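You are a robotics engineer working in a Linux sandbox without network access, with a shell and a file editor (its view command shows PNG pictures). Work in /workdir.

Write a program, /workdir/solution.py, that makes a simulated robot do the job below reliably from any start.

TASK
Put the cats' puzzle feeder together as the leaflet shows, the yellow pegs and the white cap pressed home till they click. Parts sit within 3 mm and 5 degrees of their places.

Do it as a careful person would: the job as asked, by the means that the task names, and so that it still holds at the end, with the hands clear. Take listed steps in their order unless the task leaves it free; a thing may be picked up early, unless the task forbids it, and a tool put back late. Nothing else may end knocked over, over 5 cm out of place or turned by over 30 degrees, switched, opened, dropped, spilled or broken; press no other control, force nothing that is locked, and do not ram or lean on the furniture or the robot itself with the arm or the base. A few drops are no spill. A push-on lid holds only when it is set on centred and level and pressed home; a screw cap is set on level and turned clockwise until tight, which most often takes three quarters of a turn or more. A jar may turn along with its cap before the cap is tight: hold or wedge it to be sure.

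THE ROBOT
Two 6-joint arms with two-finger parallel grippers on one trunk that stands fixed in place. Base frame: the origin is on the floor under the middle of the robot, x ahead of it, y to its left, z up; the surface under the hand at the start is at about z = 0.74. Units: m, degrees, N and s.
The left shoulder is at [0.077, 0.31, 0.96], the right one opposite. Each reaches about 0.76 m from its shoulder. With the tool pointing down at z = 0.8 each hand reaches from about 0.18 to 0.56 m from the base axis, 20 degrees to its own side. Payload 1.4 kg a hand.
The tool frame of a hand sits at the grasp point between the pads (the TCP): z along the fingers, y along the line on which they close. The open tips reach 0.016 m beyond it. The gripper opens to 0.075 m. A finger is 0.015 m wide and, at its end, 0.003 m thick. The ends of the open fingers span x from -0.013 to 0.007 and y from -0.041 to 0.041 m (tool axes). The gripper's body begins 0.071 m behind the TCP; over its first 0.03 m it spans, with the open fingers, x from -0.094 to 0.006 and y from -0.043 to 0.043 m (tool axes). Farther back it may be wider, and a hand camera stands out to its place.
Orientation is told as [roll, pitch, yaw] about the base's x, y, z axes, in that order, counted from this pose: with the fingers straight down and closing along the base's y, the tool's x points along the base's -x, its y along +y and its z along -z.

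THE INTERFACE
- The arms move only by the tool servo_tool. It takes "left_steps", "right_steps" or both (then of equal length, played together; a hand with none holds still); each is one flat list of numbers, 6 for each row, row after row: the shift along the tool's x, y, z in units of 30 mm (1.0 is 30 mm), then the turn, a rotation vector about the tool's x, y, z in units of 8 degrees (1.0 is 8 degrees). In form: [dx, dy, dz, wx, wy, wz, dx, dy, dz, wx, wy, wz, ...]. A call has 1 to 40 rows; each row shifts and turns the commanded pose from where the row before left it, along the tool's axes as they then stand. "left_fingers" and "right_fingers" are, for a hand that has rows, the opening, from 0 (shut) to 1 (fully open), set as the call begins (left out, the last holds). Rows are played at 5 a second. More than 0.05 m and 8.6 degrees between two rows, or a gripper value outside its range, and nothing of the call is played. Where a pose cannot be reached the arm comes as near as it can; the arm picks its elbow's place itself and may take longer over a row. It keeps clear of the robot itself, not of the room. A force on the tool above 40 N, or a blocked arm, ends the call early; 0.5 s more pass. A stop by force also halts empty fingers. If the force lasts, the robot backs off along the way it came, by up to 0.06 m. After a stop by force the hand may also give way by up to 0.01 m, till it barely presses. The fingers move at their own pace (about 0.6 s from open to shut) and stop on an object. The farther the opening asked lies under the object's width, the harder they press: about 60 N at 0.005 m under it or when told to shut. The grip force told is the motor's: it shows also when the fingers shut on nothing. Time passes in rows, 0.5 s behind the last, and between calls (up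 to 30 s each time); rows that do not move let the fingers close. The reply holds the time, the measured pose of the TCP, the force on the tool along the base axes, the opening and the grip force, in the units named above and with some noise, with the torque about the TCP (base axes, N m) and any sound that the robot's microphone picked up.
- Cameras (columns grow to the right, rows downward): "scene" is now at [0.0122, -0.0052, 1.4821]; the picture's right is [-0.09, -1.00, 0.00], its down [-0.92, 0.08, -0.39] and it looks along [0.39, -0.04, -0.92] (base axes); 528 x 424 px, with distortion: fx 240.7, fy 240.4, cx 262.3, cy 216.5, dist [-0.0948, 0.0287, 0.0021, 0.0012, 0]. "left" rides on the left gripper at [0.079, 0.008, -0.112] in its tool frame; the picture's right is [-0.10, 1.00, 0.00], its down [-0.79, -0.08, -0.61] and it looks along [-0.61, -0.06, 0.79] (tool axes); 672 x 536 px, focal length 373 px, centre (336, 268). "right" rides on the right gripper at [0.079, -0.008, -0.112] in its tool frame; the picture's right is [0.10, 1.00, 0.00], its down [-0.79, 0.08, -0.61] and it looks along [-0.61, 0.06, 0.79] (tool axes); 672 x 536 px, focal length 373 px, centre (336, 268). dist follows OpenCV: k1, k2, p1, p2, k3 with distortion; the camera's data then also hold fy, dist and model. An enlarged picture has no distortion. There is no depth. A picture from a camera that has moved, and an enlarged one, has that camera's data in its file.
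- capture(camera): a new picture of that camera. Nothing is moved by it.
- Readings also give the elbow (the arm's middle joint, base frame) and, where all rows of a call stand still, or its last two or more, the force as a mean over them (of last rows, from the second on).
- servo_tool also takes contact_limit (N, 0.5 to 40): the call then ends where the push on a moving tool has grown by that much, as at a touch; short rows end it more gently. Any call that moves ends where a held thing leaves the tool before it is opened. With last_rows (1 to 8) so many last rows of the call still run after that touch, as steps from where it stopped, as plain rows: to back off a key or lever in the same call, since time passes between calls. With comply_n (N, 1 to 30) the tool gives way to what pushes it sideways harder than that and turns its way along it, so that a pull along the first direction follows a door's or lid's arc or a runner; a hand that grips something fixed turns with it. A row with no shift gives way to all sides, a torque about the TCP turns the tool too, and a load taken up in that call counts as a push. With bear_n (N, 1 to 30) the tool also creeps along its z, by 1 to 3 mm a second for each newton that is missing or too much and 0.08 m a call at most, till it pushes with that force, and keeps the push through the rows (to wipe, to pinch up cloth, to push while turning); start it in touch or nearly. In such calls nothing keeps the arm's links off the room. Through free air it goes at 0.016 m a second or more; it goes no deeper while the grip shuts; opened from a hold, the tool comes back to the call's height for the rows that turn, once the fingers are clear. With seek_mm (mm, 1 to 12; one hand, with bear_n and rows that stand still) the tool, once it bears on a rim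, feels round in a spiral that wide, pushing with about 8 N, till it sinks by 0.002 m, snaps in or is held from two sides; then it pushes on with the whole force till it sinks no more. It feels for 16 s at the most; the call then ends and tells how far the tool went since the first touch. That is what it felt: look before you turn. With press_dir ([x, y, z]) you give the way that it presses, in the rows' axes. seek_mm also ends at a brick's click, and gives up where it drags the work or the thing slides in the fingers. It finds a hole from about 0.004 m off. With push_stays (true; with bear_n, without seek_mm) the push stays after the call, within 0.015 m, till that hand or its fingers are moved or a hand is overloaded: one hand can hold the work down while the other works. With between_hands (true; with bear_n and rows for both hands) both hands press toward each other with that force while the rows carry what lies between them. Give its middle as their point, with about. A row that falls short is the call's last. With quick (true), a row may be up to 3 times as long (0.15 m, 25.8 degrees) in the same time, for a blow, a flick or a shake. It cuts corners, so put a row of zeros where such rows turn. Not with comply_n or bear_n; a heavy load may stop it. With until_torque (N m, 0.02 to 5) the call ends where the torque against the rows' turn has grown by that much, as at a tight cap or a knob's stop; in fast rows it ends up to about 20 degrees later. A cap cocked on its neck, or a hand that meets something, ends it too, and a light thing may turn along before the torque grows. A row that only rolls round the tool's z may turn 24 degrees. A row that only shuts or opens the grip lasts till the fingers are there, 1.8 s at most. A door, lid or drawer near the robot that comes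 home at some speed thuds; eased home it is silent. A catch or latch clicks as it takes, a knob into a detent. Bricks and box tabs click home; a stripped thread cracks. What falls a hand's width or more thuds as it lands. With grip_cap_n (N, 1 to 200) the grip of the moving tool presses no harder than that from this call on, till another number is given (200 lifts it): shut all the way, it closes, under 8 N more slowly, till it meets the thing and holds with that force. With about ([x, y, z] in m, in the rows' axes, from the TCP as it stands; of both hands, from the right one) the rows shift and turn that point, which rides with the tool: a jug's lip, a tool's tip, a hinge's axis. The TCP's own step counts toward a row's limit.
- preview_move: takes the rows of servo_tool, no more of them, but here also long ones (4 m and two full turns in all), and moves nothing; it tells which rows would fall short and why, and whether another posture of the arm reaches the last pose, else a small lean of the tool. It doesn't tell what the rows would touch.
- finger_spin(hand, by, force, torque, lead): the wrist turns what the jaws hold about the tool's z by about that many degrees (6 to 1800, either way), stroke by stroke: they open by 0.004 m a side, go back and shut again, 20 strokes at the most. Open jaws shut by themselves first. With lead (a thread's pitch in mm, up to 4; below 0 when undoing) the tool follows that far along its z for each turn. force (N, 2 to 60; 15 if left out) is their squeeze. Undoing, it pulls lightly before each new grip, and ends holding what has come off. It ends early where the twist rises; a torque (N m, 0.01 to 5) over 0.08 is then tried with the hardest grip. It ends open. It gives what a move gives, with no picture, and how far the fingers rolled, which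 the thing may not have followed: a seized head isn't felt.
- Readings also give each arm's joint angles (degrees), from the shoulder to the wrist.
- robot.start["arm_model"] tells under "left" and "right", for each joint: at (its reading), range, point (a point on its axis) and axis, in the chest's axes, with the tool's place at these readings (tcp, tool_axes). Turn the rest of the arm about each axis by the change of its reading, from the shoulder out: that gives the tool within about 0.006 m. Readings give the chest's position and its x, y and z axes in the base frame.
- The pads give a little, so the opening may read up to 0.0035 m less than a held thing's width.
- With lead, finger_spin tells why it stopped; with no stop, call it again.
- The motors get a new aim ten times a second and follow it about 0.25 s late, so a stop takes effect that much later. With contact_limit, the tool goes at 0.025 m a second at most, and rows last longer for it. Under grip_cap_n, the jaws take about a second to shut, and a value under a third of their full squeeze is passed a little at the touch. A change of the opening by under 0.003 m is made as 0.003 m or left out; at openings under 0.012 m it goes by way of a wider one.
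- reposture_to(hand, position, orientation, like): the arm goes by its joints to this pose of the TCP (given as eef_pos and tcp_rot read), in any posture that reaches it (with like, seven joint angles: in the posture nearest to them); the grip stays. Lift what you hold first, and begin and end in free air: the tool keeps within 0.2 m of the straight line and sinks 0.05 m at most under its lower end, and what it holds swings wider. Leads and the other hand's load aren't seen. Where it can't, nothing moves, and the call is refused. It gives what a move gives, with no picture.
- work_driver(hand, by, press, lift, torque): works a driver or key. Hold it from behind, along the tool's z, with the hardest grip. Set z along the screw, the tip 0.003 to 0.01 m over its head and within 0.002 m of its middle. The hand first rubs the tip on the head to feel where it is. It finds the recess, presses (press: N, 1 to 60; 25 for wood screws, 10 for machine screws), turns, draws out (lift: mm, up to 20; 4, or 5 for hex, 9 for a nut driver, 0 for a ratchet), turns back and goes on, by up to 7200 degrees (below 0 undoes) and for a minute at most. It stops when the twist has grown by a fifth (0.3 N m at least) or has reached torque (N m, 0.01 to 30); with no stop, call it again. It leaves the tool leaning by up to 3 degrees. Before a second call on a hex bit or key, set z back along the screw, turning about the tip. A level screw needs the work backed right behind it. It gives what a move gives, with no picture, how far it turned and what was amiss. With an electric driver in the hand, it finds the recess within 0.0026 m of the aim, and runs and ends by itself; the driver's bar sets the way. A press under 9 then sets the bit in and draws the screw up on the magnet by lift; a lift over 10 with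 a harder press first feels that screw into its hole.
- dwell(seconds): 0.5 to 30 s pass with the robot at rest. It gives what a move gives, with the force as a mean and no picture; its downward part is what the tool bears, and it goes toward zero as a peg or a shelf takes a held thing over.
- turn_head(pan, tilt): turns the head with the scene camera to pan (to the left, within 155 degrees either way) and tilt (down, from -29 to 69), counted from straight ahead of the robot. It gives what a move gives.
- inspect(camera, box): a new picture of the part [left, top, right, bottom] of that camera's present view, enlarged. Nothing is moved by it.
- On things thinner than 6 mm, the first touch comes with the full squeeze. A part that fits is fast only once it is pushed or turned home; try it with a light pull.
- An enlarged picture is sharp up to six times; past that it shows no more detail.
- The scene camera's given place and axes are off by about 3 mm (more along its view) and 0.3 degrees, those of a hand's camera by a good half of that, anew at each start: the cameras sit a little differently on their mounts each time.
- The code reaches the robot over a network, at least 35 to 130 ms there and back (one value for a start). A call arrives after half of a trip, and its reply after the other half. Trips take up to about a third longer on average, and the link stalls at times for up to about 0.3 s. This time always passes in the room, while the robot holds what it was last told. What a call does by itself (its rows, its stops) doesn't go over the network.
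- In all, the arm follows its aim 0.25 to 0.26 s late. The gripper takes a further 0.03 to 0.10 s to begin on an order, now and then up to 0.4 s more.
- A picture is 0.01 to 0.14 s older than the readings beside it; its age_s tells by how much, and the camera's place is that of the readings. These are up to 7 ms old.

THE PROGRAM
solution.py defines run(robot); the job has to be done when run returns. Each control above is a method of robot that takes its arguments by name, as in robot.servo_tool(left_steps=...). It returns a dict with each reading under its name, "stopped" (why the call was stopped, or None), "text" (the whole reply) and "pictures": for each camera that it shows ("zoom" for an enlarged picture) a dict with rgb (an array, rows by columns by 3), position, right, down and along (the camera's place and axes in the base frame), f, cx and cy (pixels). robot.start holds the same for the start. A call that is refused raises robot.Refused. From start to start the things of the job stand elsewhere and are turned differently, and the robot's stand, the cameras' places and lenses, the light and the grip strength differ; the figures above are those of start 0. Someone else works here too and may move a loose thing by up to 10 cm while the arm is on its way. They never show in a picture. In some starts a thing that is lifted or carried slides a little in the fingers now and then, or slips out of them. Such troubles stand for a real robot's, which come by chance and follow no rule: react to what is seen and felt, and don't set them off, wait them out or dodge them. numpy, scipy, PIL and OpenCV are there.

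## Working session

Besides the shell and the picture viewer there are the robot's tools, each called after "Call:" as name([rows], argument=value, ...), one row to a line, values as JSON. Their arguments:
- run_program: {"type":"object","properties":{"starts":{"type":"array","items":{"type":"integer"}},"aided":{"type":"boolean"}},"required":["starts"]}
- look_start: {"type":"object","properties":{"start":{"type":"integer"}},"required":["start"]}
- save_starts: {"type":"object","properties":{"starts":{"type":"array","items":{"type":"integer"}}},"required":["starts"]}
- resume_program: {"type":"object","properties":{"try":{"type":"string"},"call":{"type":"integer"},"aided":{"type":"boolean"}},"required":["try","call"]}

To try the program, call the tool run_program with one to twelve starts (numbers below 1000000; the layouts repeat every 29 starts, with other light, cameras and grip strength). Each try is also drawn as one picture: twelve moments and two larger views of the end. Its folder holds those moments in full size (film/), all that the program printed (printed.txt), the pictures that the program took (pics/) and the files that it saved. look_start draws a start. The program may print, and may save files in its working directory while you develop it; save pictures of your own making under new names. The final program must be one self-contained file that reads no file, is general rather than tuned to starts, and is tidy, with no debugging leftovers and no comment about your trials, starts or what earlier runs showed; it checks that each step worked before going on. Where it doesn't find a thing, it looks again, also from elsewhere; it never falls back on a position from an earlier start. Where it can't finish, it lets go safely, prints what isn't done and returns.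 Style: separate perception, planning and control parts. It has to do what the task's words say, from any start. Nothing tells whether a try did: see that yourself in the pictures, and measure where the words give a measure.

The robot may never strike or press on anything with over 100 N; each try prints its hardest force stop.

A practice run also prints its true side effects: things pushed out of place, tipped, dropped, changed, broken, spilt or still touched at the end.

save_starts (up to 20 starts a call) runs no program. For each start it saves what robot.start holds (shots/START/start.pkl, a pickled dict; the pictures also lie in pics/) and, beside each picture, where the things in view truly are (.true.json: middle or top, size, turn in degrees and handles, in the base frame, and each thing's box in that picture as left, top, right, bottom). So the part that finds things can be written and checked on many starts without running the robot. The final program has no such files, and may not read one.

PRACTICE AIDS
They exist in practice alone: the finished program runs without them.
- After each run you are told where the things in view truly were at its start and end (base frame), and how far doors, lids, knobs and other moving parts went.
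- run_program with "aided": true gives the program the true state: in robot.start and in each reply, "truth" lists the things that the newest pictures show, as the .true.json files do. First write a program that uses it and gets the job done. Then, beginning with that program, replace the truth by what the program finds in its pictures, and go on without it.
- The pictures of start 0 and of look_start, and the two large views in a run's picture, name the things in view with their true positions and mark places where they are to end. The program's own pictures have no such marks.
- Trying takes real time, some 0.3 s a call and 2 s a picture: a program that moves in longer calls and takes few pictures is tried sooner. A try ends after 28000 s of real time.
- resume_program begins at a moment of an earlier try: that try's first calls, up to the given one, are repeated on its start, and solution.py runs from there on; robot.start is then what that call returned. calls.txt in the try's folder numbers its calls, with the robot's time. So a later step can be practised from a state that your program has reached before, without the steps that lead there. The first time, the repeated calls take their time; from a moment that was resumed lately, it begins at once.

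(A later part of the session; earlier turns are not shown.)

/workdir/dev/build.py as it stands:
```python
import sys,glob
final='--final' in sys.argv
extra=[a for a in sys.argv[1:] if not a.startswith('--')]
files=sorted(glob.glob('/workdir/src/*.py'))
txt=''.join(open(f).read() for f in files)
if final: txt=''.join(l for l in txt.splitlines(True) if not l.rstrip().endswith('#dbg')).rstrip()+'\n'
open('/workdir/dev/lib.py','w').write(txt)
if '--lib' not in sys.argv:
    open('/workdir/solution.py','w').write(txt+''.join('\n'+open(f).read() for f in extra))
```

Call:
run_program(starts=[3219,3221,3224,3226,3231,3234,3236,3238,3239,3240,3241,3242])

```text
start 3219: the program ran to its end; ended at 752 s after 743 calls; force stops 0; side effects: none; picture: runs/059_start3219/film.png
truly, at the start (base frame, m): puzzle board middle [0.49, -0.049, 0.773], turned -135.0 degrees; treat cup middle [0.461, 0.209, 0.764], turned -170.0 degrees; cup lid middle [0.286, 0.275, 0.754], turned -71.0 degrees; treat cup middle [0.443, 0.411, 0.758], turned 97.0 degrees; cup lid middle [0.53, 0.317, 0.76], turned -90.0 degrees; treat cup middle [0.561, 0.416, 0.758], turned 158.0 degrees; cup lid middle [0.55, 0.248, 0.76], turned -10.0 degrees; paw tunnel middle [0.61, -0.42, 0.777], turned -90.0 degrees; paddle spinner middle [0.48, -0.457, 0.76], turned -135.0 degrees; puzzle peg middle [0.348, -0.347, 0.747], turned -165.0 degrees; puzzle peg middle [0.662, -0.327, 0.752], turned -74.0 degrees; puzzle peg middle [0.555, -0.393, 0.754], turned 95.0 degrees; puzzle peg middle [0.66, -0.359, 0.753], turned 56.0 degrees; axle cap middle [0.363, -0.426, 0.749], turned -146.0 degrees; cup board middle [0.53, 0.275, 0.743], turned -90.0 degrees; spinner board middle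 [0.53, -0.385, 0.75], turned -90.0 degrees
truly, at the end (base frame, m): puzzle board middle [0.364, -0.031, 0.773], turned 178.0 degrees; treat cup middle [0.274, -0.084, 0.77], turned 130.0 degrees; cup lid middle [0.274, -0.083, 0.795], turned -75.0 degrees; treat cup middle [0.363, -0.087, 0.77], turned 30.0 degrees; cup lid middle [0.363, -0.087, 0.795], turned -144.0 degrees; treat cup middle [0.452, -0.087, 0.77], turned 111.0 degrees; cup lid middle [0.452, -0.087, 0.795], turned -41.0 degrees; paw tunnel middle [0.465, 0.014, 0.784], turned -2.0 degrees; paddle spinner middle [0.267, 0.018, 0.78], turned -46.0 degrees; puzzle peg middle [0.393, -0.009, 0.783], turned 154.0 degrees; puzzle peg middle [0.342, 0.044, 0.783], turned -134.0 degrees; puzzle peg middle [0.394, 0.042, 0.783], turned -39.0 degrees; puzzle peg middle [0.341, -0.008, 0.783], turned -163.0 degrees; axle cap middle [0.267, 0.018, 0.805], turned -86.0 degrees
The feeder is put together.

start 3221: the program ran to its end; ended at 927 s after 837 calls; force stops 0; side effects: none; picture: runs/059_start3221/film.png
truly, at the start (base frame, m): puzzle board middle [0.551, 0.035, 0.773], turned 73.0 degrees; treat cup middle [0.331, 0.28, 0.758], turned -66.0 degrees; cup lid middle [0.426, 0.378, 0.76], turned 105.0 degrees; treat cup middle [0.53, 0.335, 0.764], turned -90.0 degrees; cup lid middle [0.589, 0.405, 0.76], turned -78.0 degrees; treat cup middle [0.458, 0.509, 0.758], turned 139.0 degrees; cup lid middle [0.632, 0.522, 0.754], turned -5.0 degrees; paw tunnel middle [0.593, -0.275, 0.777], turned -7.0 degrees; paddle spinner middle [0.509, -0.365, 0.76], turned 0.0 degrees; puzzle peg middle [0.369, -0.261, 0.747], turned 127.0 degrees; puzzle peg middle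 [0.487, -0.259, 0.753], turned 105.0 degrees; puzzle peg middle [0.508, -0.205, 0.753], turned -91.0 degrees; puzzle peg middle [0.498, -0.295, 0.753], turned -26.0 degrees; axle cap middle [0.349, -0.331, 0.749], turned -70.0 degrees; spinner board middle [0.53, -0.285, 0.75], turned -90.0 degrees; cup board middle [0.53, 0.375, 0.743], turned -90.0 degrees
truly, at the end (base frame, m): puzzle board middle [0.357, 0.002, 0.773], turned 113.0 degrees; treat cup middle [0.271, 0.062, 0.77], turned -133.0 degrees; cup lid middle [0.343, -0.102, 0.795], turned 43.0 degrees; treat cup middle [0.307, -0.021, 0.77], turned -149.0 degrees; cup lid middle [0.308, -0.021, 0.795], turned -170.0 degrees; treat cup middle [0.342, -0.102, 0.77], turned 53.0 degrees; cup lid middle [0.27, 0.062, 0.795], turned -125.0 degrees; paw tunnel middle [0.441, -0.07, 0.784], turned -67.0 degrees; paddle spinner middle [0.36, 0.111, 0.78], turned 68.0 degrees; puzzle peg middle [0.436, 0.005, 0.783], turned 179.0 degrees; puzzle peg middle [0.368, 0.033, 0.783], turned -155.0 degrees; puzzle peg middle [0.416, 0.053, 0.783], turned -41.0 degrees; puzzle peg middle [0.388, -0.015, 0.783], turned -69.0 degrees; axle cap middle [0.36, 0.11, 0.805], turned -96.0 degrees
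Setback: the left arm was stopped: stopped in row 24 (left hand): the held thing left the tool; the commanded pose is now the measured one
The feeder is put together.

start 3224: the program ran to its end; ended at 945 s after 829 calls; force stops 0; side effects: none; picture: runs/059_start3224/film.png
truly, at the start (base frame, m): puzzle board middle [0.536, 0.019, 0.773], turned -99.0 degrees; treat cup middle [0.32, 0.299, 0.758], turned 16.0 degrees; cup lid middle [0.329, 0.385, 0.754], turned -2.0 degrees; treat cup middle [0.525, 0.517, 0.758], turned 157.0 degrees; cup lid middle [0.531, 0.376, 0.76], turned 165.0 degrees; treat cup middle [0.613, 0.335, 0.764], turned -90.0 degrees; cup lid middle [0.624, 0.508, 0.754], turned -123.0 degrees; paw tunnel middle [0.648, -0.384, 0.767], turned -174.0 degrees; paddle spinner middle [0.515, -0.32, 0.76], turned -45.0 degrees; puzzle peg middle [0.382, -0.211, 0.749], turned -87.0 degrees; puzzle peg middle [0.585, -0.209, 0.753], turned -86.0 degrees; puzzle peg middle [0.526, -0.16, 0.748], turned -75.0 degrees; puzzle peg middle [0.394, -0.354, 0.751], turned -128.0 degrees; axle cap middle [0.292, -0.307, 0.749], turned -160.0 degrees; spinner board middle [0.53, -0.285, 0.75], turned -90.0 degrees; cup board middle [0.53, 0.375, 0.743], turned -90.0 degrees
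truly, at the end (base frame, m): puzzle board middle [0.36, -0.014, 0.773], turned 179.0 degrees; treat cup middle [0.359, -0.068, 0.77], turned -100.0 degrees; cup lid middle [0.358, -0.067, 0.795], turned -69.0 degrees; treat cup middle [0.268, -0.067, 0.77], turned -37.0 degrees; cup lid middle [0.447, -0.072, 0.795], turned 126.0 degrees; treat cup middle [0.448, -0.072, 0.77], turned -129.0 degrees; cup lid middle [0.268, -0.067, 0.795], turned 61.0 degrees; paw tunnel middle [0.461, 0.032, 0.784], turned -2.0 degrees; paddle spinner middle [0.263, 0.035, 0.78], turned 44.0 degrees; puzzle peg middle [0.39, 0.06, 0.783], turned -147.0 degrees; puzzle peg middle [0.338, 0.061, 0.783], turned -160.0 degrees; puzzle peg middle [0.388, 0.008, 0.783], turned 14.0 degrees; puzzle peg middle [0.336, 0.009, 0.783], turned -36.0 degrees; axle cap middle [0.263, 0.035, 0.805], turned -35.0 degrees
Setback: the left hand doesn't see the cup where it was
The feeder is put together.

start 3226: the program ran to its end; ended at 733 s after 700 calls; force stops 0; side effects: none; picture: runs/059_start3226/film.png
truly, at the start (base frame, m): puzzle board middle [0.445, -0.057, 0.773], turned 98.0 degrees; treat cup middle [0.464, 0.19, 0.763], turned 66.0 degrees; cup lid middle [0.311, 0.385, 0.754], turned -152.0 degrees; treat cup middle [0.468, 0.3, 0.764], turned 86.0 degrees; cup lid middle [0.585, 0.401, 0.754], turned -103.0 degrees; treat cup middle [0.617, 0.249, 0.764], turned 159.0 degrees; cup lid middle [0.506, 0.424, 0.754], turned 106.0 degrees; paw tunnel middle [0.62, -0.424, 0.777], turned -86.0 degrees; paddle spinner middle [0.526, -0.431, 0.76], turned -41.0 degrees; puzzle peg middle [0.34, -0.381, 0.747], turned 137.0 degrees; puzzle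 peg middle [0.505, -0.345, 0.777], turned 4.0 degrees; puzzle peg middle [0.658, -0.487, 0.747], turned -88.0 degrees; puzzle peg middle [0.641, -0.364, 0.753], turned 98.0 degrees; axle cap middle [0.394, -0.407, 0.749], turned -132.0 degrees; spinner board middle [0.538, -0.395, 0.75], turned -86.0 degrees; cup board middle [0.53, 0.275, 0.743], turned -90.0 degrees
truly, at the end (base frame, m): puzzle board middle [0.374, -0.036, 0.773], turned 102.0 degrees; treat cup middle [0.302, 0.039, 0.77], turned 27.0 degrees; cup lid middle [0.321, -0.046, 0.795], turned 111.0 degrees; treat cup middle [0.34, -0.136, 0.77], turned 34.0 degrees; cup lid middle [0.302, 0.04, 0.795], turned -174.0 degrees; treat cup middle [0.321, -0.047, 0.77], turned 34.0 degrees; cup lid middle [0.34, -0.137, 0.795], turned 49.0 degrees; paw tunnel middle [0.441, -0.124, 0.784], turned -78.0 degrees; paddle spinner middle [0.398, 0.069, 0.78], turned -33.0 degrees; puzzle peg middle [0.401, -0.059, 0.783], turned 17.0 degrees; puzzle peg middle [0.452, -0.048, 0.783], turned 52.0 degrees; puzzle peg middle [0.441, 0.003, 0.783], turned -131.0 degrees; puzzle peg middle [0.391, -0.008, 0.783], turned -75.0 degrees; axle cap middle [0.398, 0.069, 0.805], turned -13.0 degrees
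The feeder is put together.

start 3231: the program ran to its end; ended at 816 s after 803 calls; force stops 1, the hardest at 40 N; side effects: none; picture: runs/059_start3231/film.png
truly, at the start (base frame, m): puzzle board middle [0.437, -0.086, 0.773], turned -172.0 degrees; treat cup middle [0.46, 0.262, 0.764], turned 177.0 degrees; cup lid middle [0.334, 0.253, 0.754], turned -114.0 degrees; treat cup middle [0.576, 0.229, 0.764], turned -80.0 degrees; cup lid middle [0.483, 0.407, 0.754], turned -159.0 degrees; treat cup middle [0.605, 0.415, 0.758], turned 55.0 degrees; cup lid middle [0.56, 0.318, 0.76], turned 105.0 degrees; paw tunnel middle [0.563, -0.406, 0.773], turned -86.0 degrees; paddle spinner middle [0.454, -0.469, 0.76], turned 108.0 degrees; puzzle peg middle [0.436, -0.374, 0.753], turned -150.0 degrees; puzzle peg middle [0.563, -0.258, 0.747], turned 72.0 degrees; puzzle peg middle [0.54, -0.518, 0.748], turned 58.0 degrees; axle cap middle [0.345, -0.423, 0.749], turned 86.0 degrees; cup board middle [0.53, 0.275, 0.743], turned -90.0 degrees; spinner board middle [0.531, -0.385, 0.75], turned -93.0 degrees
truly, at the end (base frame, m): puzzle board middle [0.353, -0.043, 0.773], turned 167.0 degrees; treat cup middle [0.341, -0.098, 0.77], turned 133.0 degrees; cup lid middle [0.429, -0.118, 0.795], turned -143.0 degrees; treat cup middle [0.253, -0.075, 0.77], turned -166.0 degrees; cup lid middle [0.34, -0.097, 0.795], turned 130.0 degrees; treat cup middle [0.429, -0.118, 0.77], turned -26.0 degrees; cup lid middle [0.254, -0.075, 0.795], turned 62.0 degrees; paw tunnel middle [0.462, -0.02, 0.784], turned -13.0 degrees; paddle spinner middle [0.269, 0.024, 0.78], turned -148.0 degrees; puzzle peg middle [0.398, 0.022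, 0.783], turned -28.0 degrees; puzzle peg middle [0.386, -0.028, 0.783], turned -108.0 degrees; puzzle peg middle [0.347, 0.035, 0.783], turned 157.0 degrees; puzzle peg middle [0.335, -0.016, 0.783], turned -33.0 degrees; axle cap middle [0.269, 0.024, 0.805], turned 173.0 degrees
The feeder is put together.

start 3234: the program ran to its end; ended at 908 s after 880 calls; force stops 0; side effects: none; picture: runs/059_start3234/film.png
truly, at the start (base frame, m): puzzle board middle [0.501, -0.063, 0.773], turned -150.0 degrees; treat cup middle [0.478, 0.17, 0.764], turned 100.0 degrees; cup lid middle [0.326, 0.282, 0.754], turned 180.0 degrees; treat cup middle [0.525, 0.364, 0.758], turned 84.0 degrees; cup lid middle [0.589, 0.223, 0.76], turned -87.0 degrees; treat cup middle [0.628, 0.362, 0.758], turned -110.0 degrees; cup lid middle [0.566, 0.289, 0.76], turned 8.0 degrees; paw tunnel middle [0.678, -0.423, 0.777], turned -49.0 degrees; paddle spinner middle [0.576, -0.483, 0.76], turned 102.0 degrees; puzzle peg middle [0.407, -0.353, 0.747], turned 165.0 degrees; puzzle peg middle [0.482, -0.531, 0.753], turned 13.0 degrees; puzzle peg middle [0.602, -0.39, 0.777], turned 2.0 degrees; puzzle peg middle [0.725, -0.501, 0.748], turned -17.0 degrees; axle cap middle [0.37, -0.471, 0.749], turned 133.0 degrees; cup board middle [0.58, 0.225, 0.743], turned -90.0 degrees; spinner board middle [0.573, -0.443, 0.75], turned -88.0 degrees
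truly, at the end (base frame, m): puzzle board middle [0.387, -0.056, 0.773], turned -165.0 degrees; treat cup middle [0.402, -0.108, 0.77], turned 120.0 degrees; cup lid middle [0.488, -0.085, 0.795], turned 133.0 degrees; treat cup middle [0.489, -0.085, 0.77], turned 39.0 degrees; cup lid middle [0.402, -0.108, 0.795], turned -108.0 degrees; treat cup middle [0.316, -0.132, 0.77], turned 119.0 degrees; cup lid middle [0.315, -0.131, 0.795], turned -37.0 degrees; paw tunnel middle [0.47, 0.017, 0.784], turned 16.0 degrees; paddle spinner middle [0.281, -0.038, 0.78], turned -119.0 degrees; puzzle peg middle [0.394, 0.023, 0.783], turned -55.0 degrees; puzzle peg middle [0.358, -0.041, 0.783], turned 160.0 degrees; puzzle peg middle [0.408, -0.027, 0.783], turned 61.0 degrees; puzzle peg middle [0.344, 0.009, 0.783], turned 128.0 degrees; axle cap middle [0.28, -0.038, 0.805], turned -109.0 degrees
Setback: the right arm was stopped: stopped in row 16 (right hand): the held thing left the tool; the commanded pose is now the measured one
The feeder is put together.

start 3236: the program ran to its end; ended at 814 s after 820 calls; force stops 0; side effects: none; picture: runs/059_start3236/film.png
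truly, at the start (base frame, m): puzzle board middle [0.466, -0.01, 0.773], turned 36.0 degrees; treat cup middle [0.396, 0.277, 0.762], turned 135.0 degrees; cup lid middle [0.39, 0.431, 0.754], turned 12.0 degrees; treat cup middle [0.469, 0.301, 0.764], turned 85.0 degrees; cup lid middle [0.626, 0.354, 0.76], turned -128.0 degrees; treat cup middle [0.516, 0.417, 0.762], turned 67.0 degrees; cup lid middle [0.594, 0.472, 0.754], turned 99.0 degrees; paw tunnel middle [0.665, -0.391, 0.77], turned -74.0 degrees; paddle spinner middle [0.515, -0.37, 0.76], turned -45.0 degrees; puzzle peg middle [0.335, -0.308, 0.747], turned 141.0 degrees; puzzle peg middle [0.687, -0.295, 0.747], turned -6.0 degrees; puzzle peg middle [0.537, -0.234, 0.747], turned 79.0 degrees; puzzle peg middle [0.62, -0.283, 0.777], turned 0.0 degrees; axle cap middle [0.301, -0.367, 0.749], turned -138.0 degrees; cup board middle [0.53, 0.325, 0.743], turned -90.0 degrees; spinner board middle [0.53, -0.335, 0.75], turned -90.0 degrees
truly, at the end (base frame, m): puzzle board middle [0.337, -0.015, 0.773], turned 84.0 degrees; treat cup middle [0.282, -0.01, 0.77], turned 77.0 degrees; cup lid middle [0.273, -0.097, 0.795], turned -70.0 degrees; treat cup middle [0.273, -0.097, 0.77], turned 11.0 degrees; cup lid middle [0.292, 0.08, 0.795], turned 161.0 degrees; treat cup middle [0.292, 0.08, 0.77], turned -61.0 degrees; cup lid middle [0.282, -0.01, 0.795], turned 0.0 degrees; paw tunnel middle [0.374, -0.12, 0.784], turned -96.0 degrees; paddle spinner middle [0.392, 0.078, 0.78], turned 39.0 degrees; puzzle peg middle [0.413, 0.002, 0.783], turned -61.0 degrees; puzzle peg middle [0.361, 0.007, 0.783], turned 99.0 degrees; puzzle peg middle [0.356, -0.045, 0.783], turned -91.0 degrees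; puzzle peg middle [0.407, -0.05, 0.783], turned 4.0 degrees; axle cap middle [0.393, 0.078, 0.805], turned -80.0 degrees
The feeder is put together.

start 3238: the program ran to its end; ended at 938 s after 845 calls; force stops 0; side effects: none; picture: runs/059_start3238/film.png
truly, at the start (base frame, m): puzzle board middle [0.471, 0.076, 0.773], turned 38.0 degrees; treat cup middle [0.303, 0.321, 0.758], turned 19.0 degrees; cup lid middle [0.373, 0.445, 0.754], turned -107.0 degrees; treat cup middle [0.467, 0.499, 0.758], turned 165.0 degrees; cup lid middle [0.629, 0.472, 0.757], turned -86.0 degrees; treat cup middle [0.572, 0.332, 0.764], turned -7.0 degrees; cup lid middle [0.552, 0.492, 0.754], turned 19.0 degrees; paddle spinner middle [0.521, -0.328, 0.76], turned -41.0 degrees; puzzle peg middle [0.346, -0.218, 0.747], turned -123.0 degrees; puzzle peg middle [0.603, -0.268, 0.753], turned -81.0 degrees; puzzle peg middle [0.522, -0.214, 0.753], turned -80.0 degrees; puzzle peg middle [0.671, -0.239, 0.75], turned 82.0 degrees; axle cap middle [0.302, -0.316, 0.749], turned -13.0 degrees; cup board middle [0.53, 0.375, 0.743], turned -90.0 degrees; spinner board middle [0.534, -0.292, 0.75], turned -86.0 degrees
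truly, at the end (base frame, m): puzzle board middle [0.359, -0.026, 0.773], turned 14.0 degrees; treat cup middle [0.347, 0.028, 0.77], turned -25.0 degrees; cup lid middle [0.433, 0.05, 0.795], turned -155.0 degrees; treat cup middle [0.433, 0.05, 0.77], turned 111.0 degrees; cup lid middle [0.257, 0.007, 0.795], turned 151.0 degrees; treat cup middle [0.258, 0.006, 0.77], turned -105.0 degrees; cup lid middle [0.346, 0.029, 0.795], turned -22.0 degrees; paw tunnel middle [0.273, -0.096, 0.784], turned 14.0 degrees; paddle spinner middle [0.465, -0.047, 0.78], turned -31.0 degrees; puzzle peg middle [0.4, -0.092, 0.783], turned -1.0 degrees; puzzle peg middle [0.349, -0.104, 0.783], turned -52.0 degrees; puzzle peg middle [0.337, -0.053, 0.783], turned -31.0 degrees; puzzle peg middle [0.388, -0.041, 0.783], turned -10.0 degrees; axle cap middle [0.465, -0.047, 0.805], turned 69.0 degrees
Setback: the left hand doesn't see the cup where it was
Setback: the right fingers shut to 0.0000 m instead of 0.0160 m
Setback: the right fingers shut to 0.0000 m instead of 0.0160 m
The feeder is put together.

start 3239: the program ran to its end; ended at 851 s after 784 calls; force stops 0; side effects: none; picture: runs/059_start3239/film.png
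truly, at the start (base frame, m): puzzle board middle [0.446, 0.077, 0.773], turned 84.0 degrees; treat cup middle [0.271, 0.275, 0.758], turned -101.0 degrees; cup lid middle [0.434, 0.464, 0.759], turned -109.0 degrees; treat cup middle [0.53, 0.335, 0.764], turned -90.0 degrees; cup lid middle [0.536, 0.518, 0.754], turned 41.0 degrees; treat cup middle [0.613, 0.335, 0.764], turned -90.0 degrees; cup lid middle [0.629, 0.404, 0.76], turned -177.0 degrees; paw tunnel middle [0.61, -0.32, 0.777], turned -90.0 degrees; paddle spinner middle [0.515, -0.32, 0.76], turned -45.0 degrees; puzzle peg middle [0.368, -0.23, 0.747], turned 130.0 degrees; puzzle peg middle [0.549, -0.18, 0.747], turned 65.0 degrees; puzzle peg middle [0.499, -0.177, 0.747], turned -98.0 degrees; puzzle peg middle [0.644, -0.269, 0.753], turned -109.0 degrees; axle cap middle [0.431, -0.303, 0.755], turned 46.0 degrees; cup board middle [0.53, 0.375, 0.743], turned -90.0 degrees; spinner board middle [0.53, -0.285, 0.75], turned -90.0 degrees
truly, at the end (base frame, m): puzzle board middle [0.348, 0.008, 0.773], turned 112.0 degrees; treat cup middle [0.297, -0.013, 0.77], turned -91.0 degrees; cup lid middle [0.297, -0.012, 0.795], turned 123.0 degrees; treat cup middle [0.33, -0.097, 0.77], turned -153.0 degrees; cup lid middle [0.33, -0.096, 0.795], turned -26.0 degrees; treat cup middle [0.263, 0.071, 0.77], turned 151.0 degrees; cup lid middle [0.262, 0.071, 0.795], turned 45.0 degrees; paw tunnel middle [0.429, -0.068, 0.784], turned -68.0 degrees; paddle spinner middle [0.354, 0.116, 0.78], turned -24.0 degrees; puzzle peg middle [0.427, 0.009, 0.783], turned -124.0 degrees; puzzle peg middle [0.379, -0.01, 0.783], turned -37.0 degrees; puzzle peg middle [0.408, 0.058, 0.783], turned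 -17.0 degrees; puzzle peg middle [0.359, 0.039, 0.783], turned -91.0 degrees; axle cap middle [0.355, 0.116, 0.805], turned 175.0 degrees
Setback: the left hand doesn't see the cup where it was
Setback: the peg slipped out
The feeder is put together.

start 3240: the program ran to its end; ended at 879 s after 801 calls; force stops 0; side effects: none; picture: runs/059_start3240/film.png
truly, at the start (base frame, m): puzzle board middle [0.513, -0.135, 0.773], turned 33.0 degrees; treat cup middle [0.457, 0.111, 0.764], turned 150.0 degrees; cup lid middle [0.325, 0.248, 0.754], turned -156.0 degrees; treat cup middle [0.47, 0.324, 0.758], turned 167.0 degrees; cup lid middle [0.584, 0.325, 0.754], turned 173.0 degrees; treat cup middle [0.615, 0.129, 0.764], turned -92.0 degrees; cup lid middle [0.539, 0.191, 0.76], turned -121.0 degrees; paw tunnel middle [0.671, -0.572, 0.771], turned 45.0 degrees; paddle spinner middle [0.508, -0.533, 0.76], turned -49.0 degrees; puzzle peg middle [0.38, -0.396, 0.747], turned -68.0 degrees; puzzle peg middle [0.645, -0.474, 0.753], turned 106.0 degrees; puzzle peg middle [0.607, -0.403, 0.747], turned 60.0 degrees; puzzle peg middle [0.645, -0.427, 0.753], turned -158.0 degrees; axle cap middle [0.429, -0.527, 0.755], turned -4.0 degrees; spinner board middle [0.526, -0.499, 0.75], turned -94.0 degrees; cup board middle [0.533, 0.171, 0.743], turned -92.0 degrees
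truly, at the end (base frame, m): puzzle board middle [0.366, -0.037, 0.773], turned -12.0 degrees; treat cup middle [0.464, -0.002, 0.77], turned 130.0 degrees; cup lid middle [0.378, 0.018, 0.795], turned 173.0 degrees; treat cup middle [0.377, 0.018, 0.77], turned 122.0 degrees; cup lid middle [0.288, 0.036, 0.795], turned 107.0 degrees; treat cup middle [0.288, 0.036, 0.77], turned -171.0 degrees; cup lid middle [0.464, -0.001, 0.795], turned -146.0 degrees; paw tunnel middle [0.258, -0.065, 0.784], turned 168.0 degrees; paddle spinner middle [0.453, -0.102, 0.78], turned -57.0 degrees; puzzle peg middle [0.375, -0.114, 0.783], turned -56.0 degrees; puzzle peg middle [0.334, -0.053, 0.783], turned -80.0 degrees; puzzle peg middle [0.324, -0.104, 0.783], turned -27.0 degrees; puzzle peg middle [0.385, -0.064, 0.783], turned -109.0 degrees; axle cap middle [0.453, -0.102, 0.805], turned 55.0 degrees
Setback: the left hand doesn't see the lid where it was
The feeder is put together.

start 3241: the program ran to its end; ended at 861 s after 824 calls; force stops 0; side effects: none; picture: runs/059_start3241/film.png
truly, at the start (base frame, m): puzzle board middle [0.504, 0.099, 0.773], turned 5.0 degrees; treat cup middle [0.31, 0.27, 0.758], turned -97.0 degrees; cup lid middle [0.3, 0.454, 0.754], turned -162.0 degrees; treat cup middle [0.53, 0.335, 0.764], turned -90.0 degrees; cup lid middle [0.617, 0.505, 0.754], turned 110.0 degrees; cup lid middle [0.491, 0.522, 0.754], turned 118.0 degrees; paw tunnel middle [0.632, -0.387, 0.767], turned -175.0 degrees; paddle spinner middle [0.43, -0.337, 0.76], turned 97.0 degrees; puzzle peg middle [0.343, -0.238, 0.747], turned -109.0 degrees; puzzle peg middle [0.598, -0.266, 0.753], turned -72.0 degrees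; puzzle peg middle [0.685, -0.27, 0.747], turned 156.0 degrees; puzzle peg middle [0.556, -0.208, 0.753], turned -104.0 degrees; axle cap middle [0.27, -0.301, 0.749], turned -17.0 degrees; cup board middle [0.53, 0.375, 0.743], turned -90.0 degrees; spinner board middle [0.525, -0.283, 0.75], turned -92.0 degrees
truly, at the end (base frame, m): puzzle board middle [0.402, 0.051, 0.773], turned -35.0 degrees; treat cup middle [0.435, 0.095, 0.77], turned -86.0 degrees; cup lid middle [0.434, 0.096, 0.795], turned 119.0 degrees; treat cup middle [0.507, 0.045, 0.77], turned -110.0 degrees; cup lid middle [0.359, 0.149, 0.795], turned 96.0 degrees; treat cup middle [0.36, 0.148, 0.77], turned 160.0 degrees; cup lid middle [0.507, 0.046, 0.795], turned 78.0 degrees; paw tunnel middle [0.292, 0.069, 0.784], turned -36.0 degrees; paddle spinner middle [0.456, -0.044, 0.78], turned -169.0 degrees; puzzle peg middle [0.379, -0.024, 0.783], turned -120.0 degrees; puzzle peg middle [0.337, 0.006, 0.783], turned -29.0 degrees; puzzle peg middle [0.366, 0.049, 0.783], turned 20.0 degrees; puzzle peg middle [0.409, 0.019, 0.783], turned -84.0 degrees; axle cap middle [0.456, -0.043, 0.805], turned 64.0 degrees
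Setback: the left fingers shut to 0.0000 m instead of 0.0080 m
The feeder is put together.

start 3242: the program ran to its end; ended at 869 s after 799 calls; force stops 0; side effects: none; picture: runs/059_start3242/film.png
truly, at the start (base frame, m): puzzle board middle [0.473, -0.167, 0.773], turned 158.0 degrees; treat cup middle [0.464, 0.237, 0.764], turned 26.0 degrees; cup lid middle [0.306, 0.317, 0.754], turned 139.0 degrees; treat cup middle [0.539, 0.267, 0.764], turned 20.0 degrees; cup lid middle [0.462, 0.35, 0.754], turned -130.0 degrees; treat cup middle [0.574, 0.356, 0.758], turned -164.0 degrees; cup lid middle [0.618, 0.221, 0.76], turned -58.0 degrees; paw tunnel middle [0.61, -0.47, 0.777], turned -90.0 degrees; paddle spinner middle [0.5, -0.456, 0.76], turned -81.0 degrees; puzzle peg middle [0.416, -0.361, 0.754], turned -51.0 degrees; puzzle peg middle [0.395, -0.499, 0.752], turned -106.0 degrees; puzzle peg middle [0.619, -0.355, 0.753], turned -97.0 degrees; axle cap middle [0.29, -0.449, 0.749], turned -31.0 degrees; cup board middle [0.53, 0.225, 0.743], turned -90.0 degrees; spinner board middle [0.53, -0.435, 0.75], turned -90.0 degrees
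truly, at the end (base frame, m): puzzle board middle [0.334, -0.071, 0.773], turned 95.0 degrees; treat cup middle [0.271, 0.015, 0.77], turned -30.0 degrees; cup lid middle [0.272, 0.015, 0.795], turned 49.0 degrees; treat cup middle [0.28, -0.075, 0.77], turned -53.0 degrees; cup lid middle [0.279, -0.075, 0.795], turned 156.0 degrees; treat cup middle [0.288, -0.167, 0.77], turned 87.0 degrees; cup lid middle [0.288, -0.166, 0.795], turned -153.0 degrees; paw tunnel middle [0.391, -0.166, 0.784], turned -85.0 degrees; paddle spinner middle [0.372, 0.031, 0.78], turned -40.0 degrees; puzzle peg middle [0.359, -0.097, 0.783], turned -45.0 degrees; puzzle peg middle [0.411, -0.092, 0.783], turned -60.0 degrees; puzzle peg middle [0.406, -0.04, 0.783], turned -43.0 degrees; puzzle peg middle [0.354, -0.045, 0.783], turned -179.0 degrees; axle cap middle [0.372, 0.031, 0.805], turned 28.0 degrees
Setback: the right arm was stopped: stopped in row 21 (right hand): the held thing left the tool; the commanded pose is now the measured one
Setback: the peg slipped out
The feeder is put together.
```

```bash
cd /workdir && grep -h "CAUGHT\|HEMMED" runs/059_start*/log.txt; for s in 3239 3242 3238 3241; do echo == $s; grep -n "SETBACK.*\(slipped\|shut to\)" -B9 runs/059_start$s/log.txt | cut -c1-170; done
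```

```text
== 3239
292-494   part peg [1.0 -1.1 -3.1] turn 3.18 score 0.98
293-494   learn True [1.0 -1.1 -3.1] sigma [3.7 3.6 3.5] chi 0.89
294-496   check peg [0.1 1.6 -0.1] turn 0.48 score 0.94
295-497     go r [0.3 0.4 2.8 | 0.1 -0.3 -0.1] w 30.10
296-498     go r [0.6 0.5 2.7 | 0.2 -0.1 0.0] w 30.10
297-499     go r [0.7 0.5 1.8 | 0.0 0.0 -0.0] w 30.10
298-499   reached r [0.7 0.5 0.8 | 0.0 -0.2 0.0] along -0.81
299-500   grip 14.50
300-501     ! ['stopped in row 4 (right hand): the held thing left the tool; the commanded pose is now the measured one'] stopped in row 4 (right hand): the held thing le
301:501 SETBACK the peg slipped out
== 3242
343-552   learn True [0.1 -3.8 1.1] sigma [3.8 3.8 4.0] chi 1.05
344-554   check peg [-0.5 -0.9 -0.0] turn 0.61 score 0.94
345-555     go r [1.8 0.6 7.1 | 0.0 -0.7 0.0] w 25.50
346-556     go r [0.5 -1.6 0.5 | -0.2 -0.1 -0.1] w 25.50
347-556   reached r [0.5 -1.6 -1.5 | -0.2 0.0 -0.0] along 1.50
348-557   grip 14.30
349-560   held peg [0.4 0.0 1.7 | -0.2 -1.8 -0.5] score 0.91
350-560 ONWARD Handover -1.62 right r0.43 tilt30 spin-92 lean26 m26 el108 left r0.41 tilt45 spin78 lean5 m39 el136
351-561     ! ['stopped in row 2 (right hand): the held thing left the tool; the commanded pose is now the measured one'] stopped in row 2 (right hand): the held thing le
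352:561 SETBACK the peg slipped out
== 3238
315-490 SURVEY real 856 cpu 95 sim 535 [359.7 -30.4] 13.49 seated 8 loose 5 trays 4
316-490 PICK peg [521.1 -219.8 753.9] t 91.46 merit -0.93 right r0.46 tilt4 spin-5 lean-0 m20 el62 (0, 0, -9, 0, 9, 0, 10, 95, 0) w16+9 scoop2
317-493   part peg [-4.2 -4.1 -1.9] turn 1.12 score 0.98
318-493   learn True [-4.2 -4.1 -1.9] sigma [3.9 3.9 3.6] chi 2.38
319-495   check peg [-0.2 -0.4 -0.0] turn 0.35 score 0.93
320-496     go r [2.8 -0.2 5.8 | 0.2 -1.1 0.0] w 25.40
321-497     go r [1.6 -3.4 9.6 | -0.8 -0.1 0.0] w 25.40
322-498     go r [1.1 -2.1 7.7 | -0.2 -0.2 -0.0] w 25.40
323-498   reached r [1.1 -2.1 6.7 | -0.9 -0.7 -0.1] along -6.70
324:499 SETBACK the right fingers shut to 0.0000 m instead of 0.0160 m
--
432-668   let go z 65.86
433-679 SURVEY real 1184 cpu 133 sim 756 [359.8 -30.4] 13.49 seated 10 loose 3 trays 4
434-679 PICK peg [521.3 -215.6 754.0] t 89.29 merit -1.16 right r0.46 tilt26 spin-6 lean-3 m40 el101 (0, 0, -9, 0, 9, 0, 10, 115, 0) w16+9 scoop0
435-681   part peg [-1.1 0.0 -2.6] turn 0.91 score 0.98
436-681   learn True [-1.1 0.0 -2.6] sigma [3.7 3.6 3.6] chi 0.64
437-683   check peg [-0.9 1.1 0.3] turn 0.54 score 0.93
438-684     go r [0.6 -0.3 1.8 | -0.3 -0.3 0.0] w 25.20
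439-685     go r [-1.0 -0.9 1.8 | -0.0 0.2 -0.1] w 25.20
440-685   reached r [-1.0 -0.9 -0.2 | -0.4 -0.4 0.1] along 0.17
441:686 SETBACK the right fingers shut to 0.0000 m instead of 0.0160 m
== 3241
7-33   board [-1.7 -0.2 -1.9 | 0.1 -0.1 -0.4] share 0.93
8-37   board [1.7 -4.7 -2.2 | -0.9 1.2 -0.8] share 0.95
9-39   board [-0.4 2.4 0.1 | -0.2 0.1 -0.2] share 0.95
10-42   board [-0.5 0.3 0.6 | -0.0 0.3 0.4] share 0.96
11-45   board [-0.2 -1.1 -1.8 | 0.2 0.0 -0.2] share 0.94
12-46 DRAG left r0.59 tilt30 spin-1 lean-0 m13 el48 8.00 [402.2 32.9] -36.49
13-48   board [6.3 14.7 -0.7 | 0.5 -0.1 0.4] share 0.34
14-50     go l [-0.1 -0.4 0.4 | -0.0 -0.1 -0.0] w 24.10
15-51     go l [0.9 0.0 -0.3 | -0.0 -0.1 -0.0] w 24.10
16:52 SETBACK the left fingers shut to 0.0000 m instead of 0.0080 m
```

```bash
cd /workdir && python3 dev/build.py --final && wc solution.py && awk 'length>120' solution.py | wc -l && grep -n -i "dbg\|log(\|truth\|open(\|pickle\|\bstart [0-9]\|trial\|run [0-9]\|TODO\|print(" solution.py; sed -n 1,45p solution.py
```

```text
  2794  16781 139574 solution.py
0
668:    change = slope(np.log(profiles + 0.05))
1009:    (a, shared), (_, b) = np.cov(0.4 * upward, np.log(view.rgb[pixels[:, 1], pixels[:, 0]].max(1) + 0.02))
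1334:    brightness = np.log(cv2.GaussianBlur(view.rgb.sum(2), (0, 0), 2) + 0.05)
1335:    yellowness = np.log(cv2.GaussianBlur((view.rgb[..., 0] + 0.02) / (view.rgb[..., 2] + 0.02), (0, 0), 2))
2002:    return 0.015 * np.log(np.sum(np.exp(np.array(beyond) / 0.015), 0) / 2)
2781:                print("Setback:", trouble)
2791:        print("Stopped:", trouble)
2793:    print("Not seated: " + ", ".join(f"{count} x {name}" for name, count in missing.items()) if missing else
"""Puts the cats' puzzle feeder together with two arms.

The file has five parts: geometry, models (robot and things), perception, planning and control.
Poses are 4 x 4 matrices, or stacks of them, in the base frame; lengths are in metres and angles in degrees.
"""
import itertools
from collections import Counter
from contextlib import suppress
from dataclasses import dataclass, replace

import cv2
import numpy as np
from scipy.ndimage import gaussian_filter1d, map_coordinates
from scipy.spatial import ConvexHull, KDTree
from scipy.spatial.transform import Rotation

# ======================================================================================================================
# Geometry
# ======================================================================================================================

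X, Y, Z = np.eye(3)


def unit(v):
    v = np.asarray(v, float)
    return v / np.maximum(np.linalg.norm(v, axis=-1, keepdims=True), 1e-12)


def turn(rotvec):
    """The rotation matrix of a rotation vector (radians)."""
    return Rotation.from_rotvec(rotvec).as_matrix()


def rot(axis, degrees):
    return turn(np.multiply.outer(np.radians(degrees), unit(axis)))


def rotvec_of(rotation):
    return Rotation.from_matrix(rotation).as_rotvec()


def turn_onto(a, b):
    """The shortest rotation that takes direction a onto direction b."""
    a, b = unit(a), unit(b)
    axis = np.cross(a, b)
```

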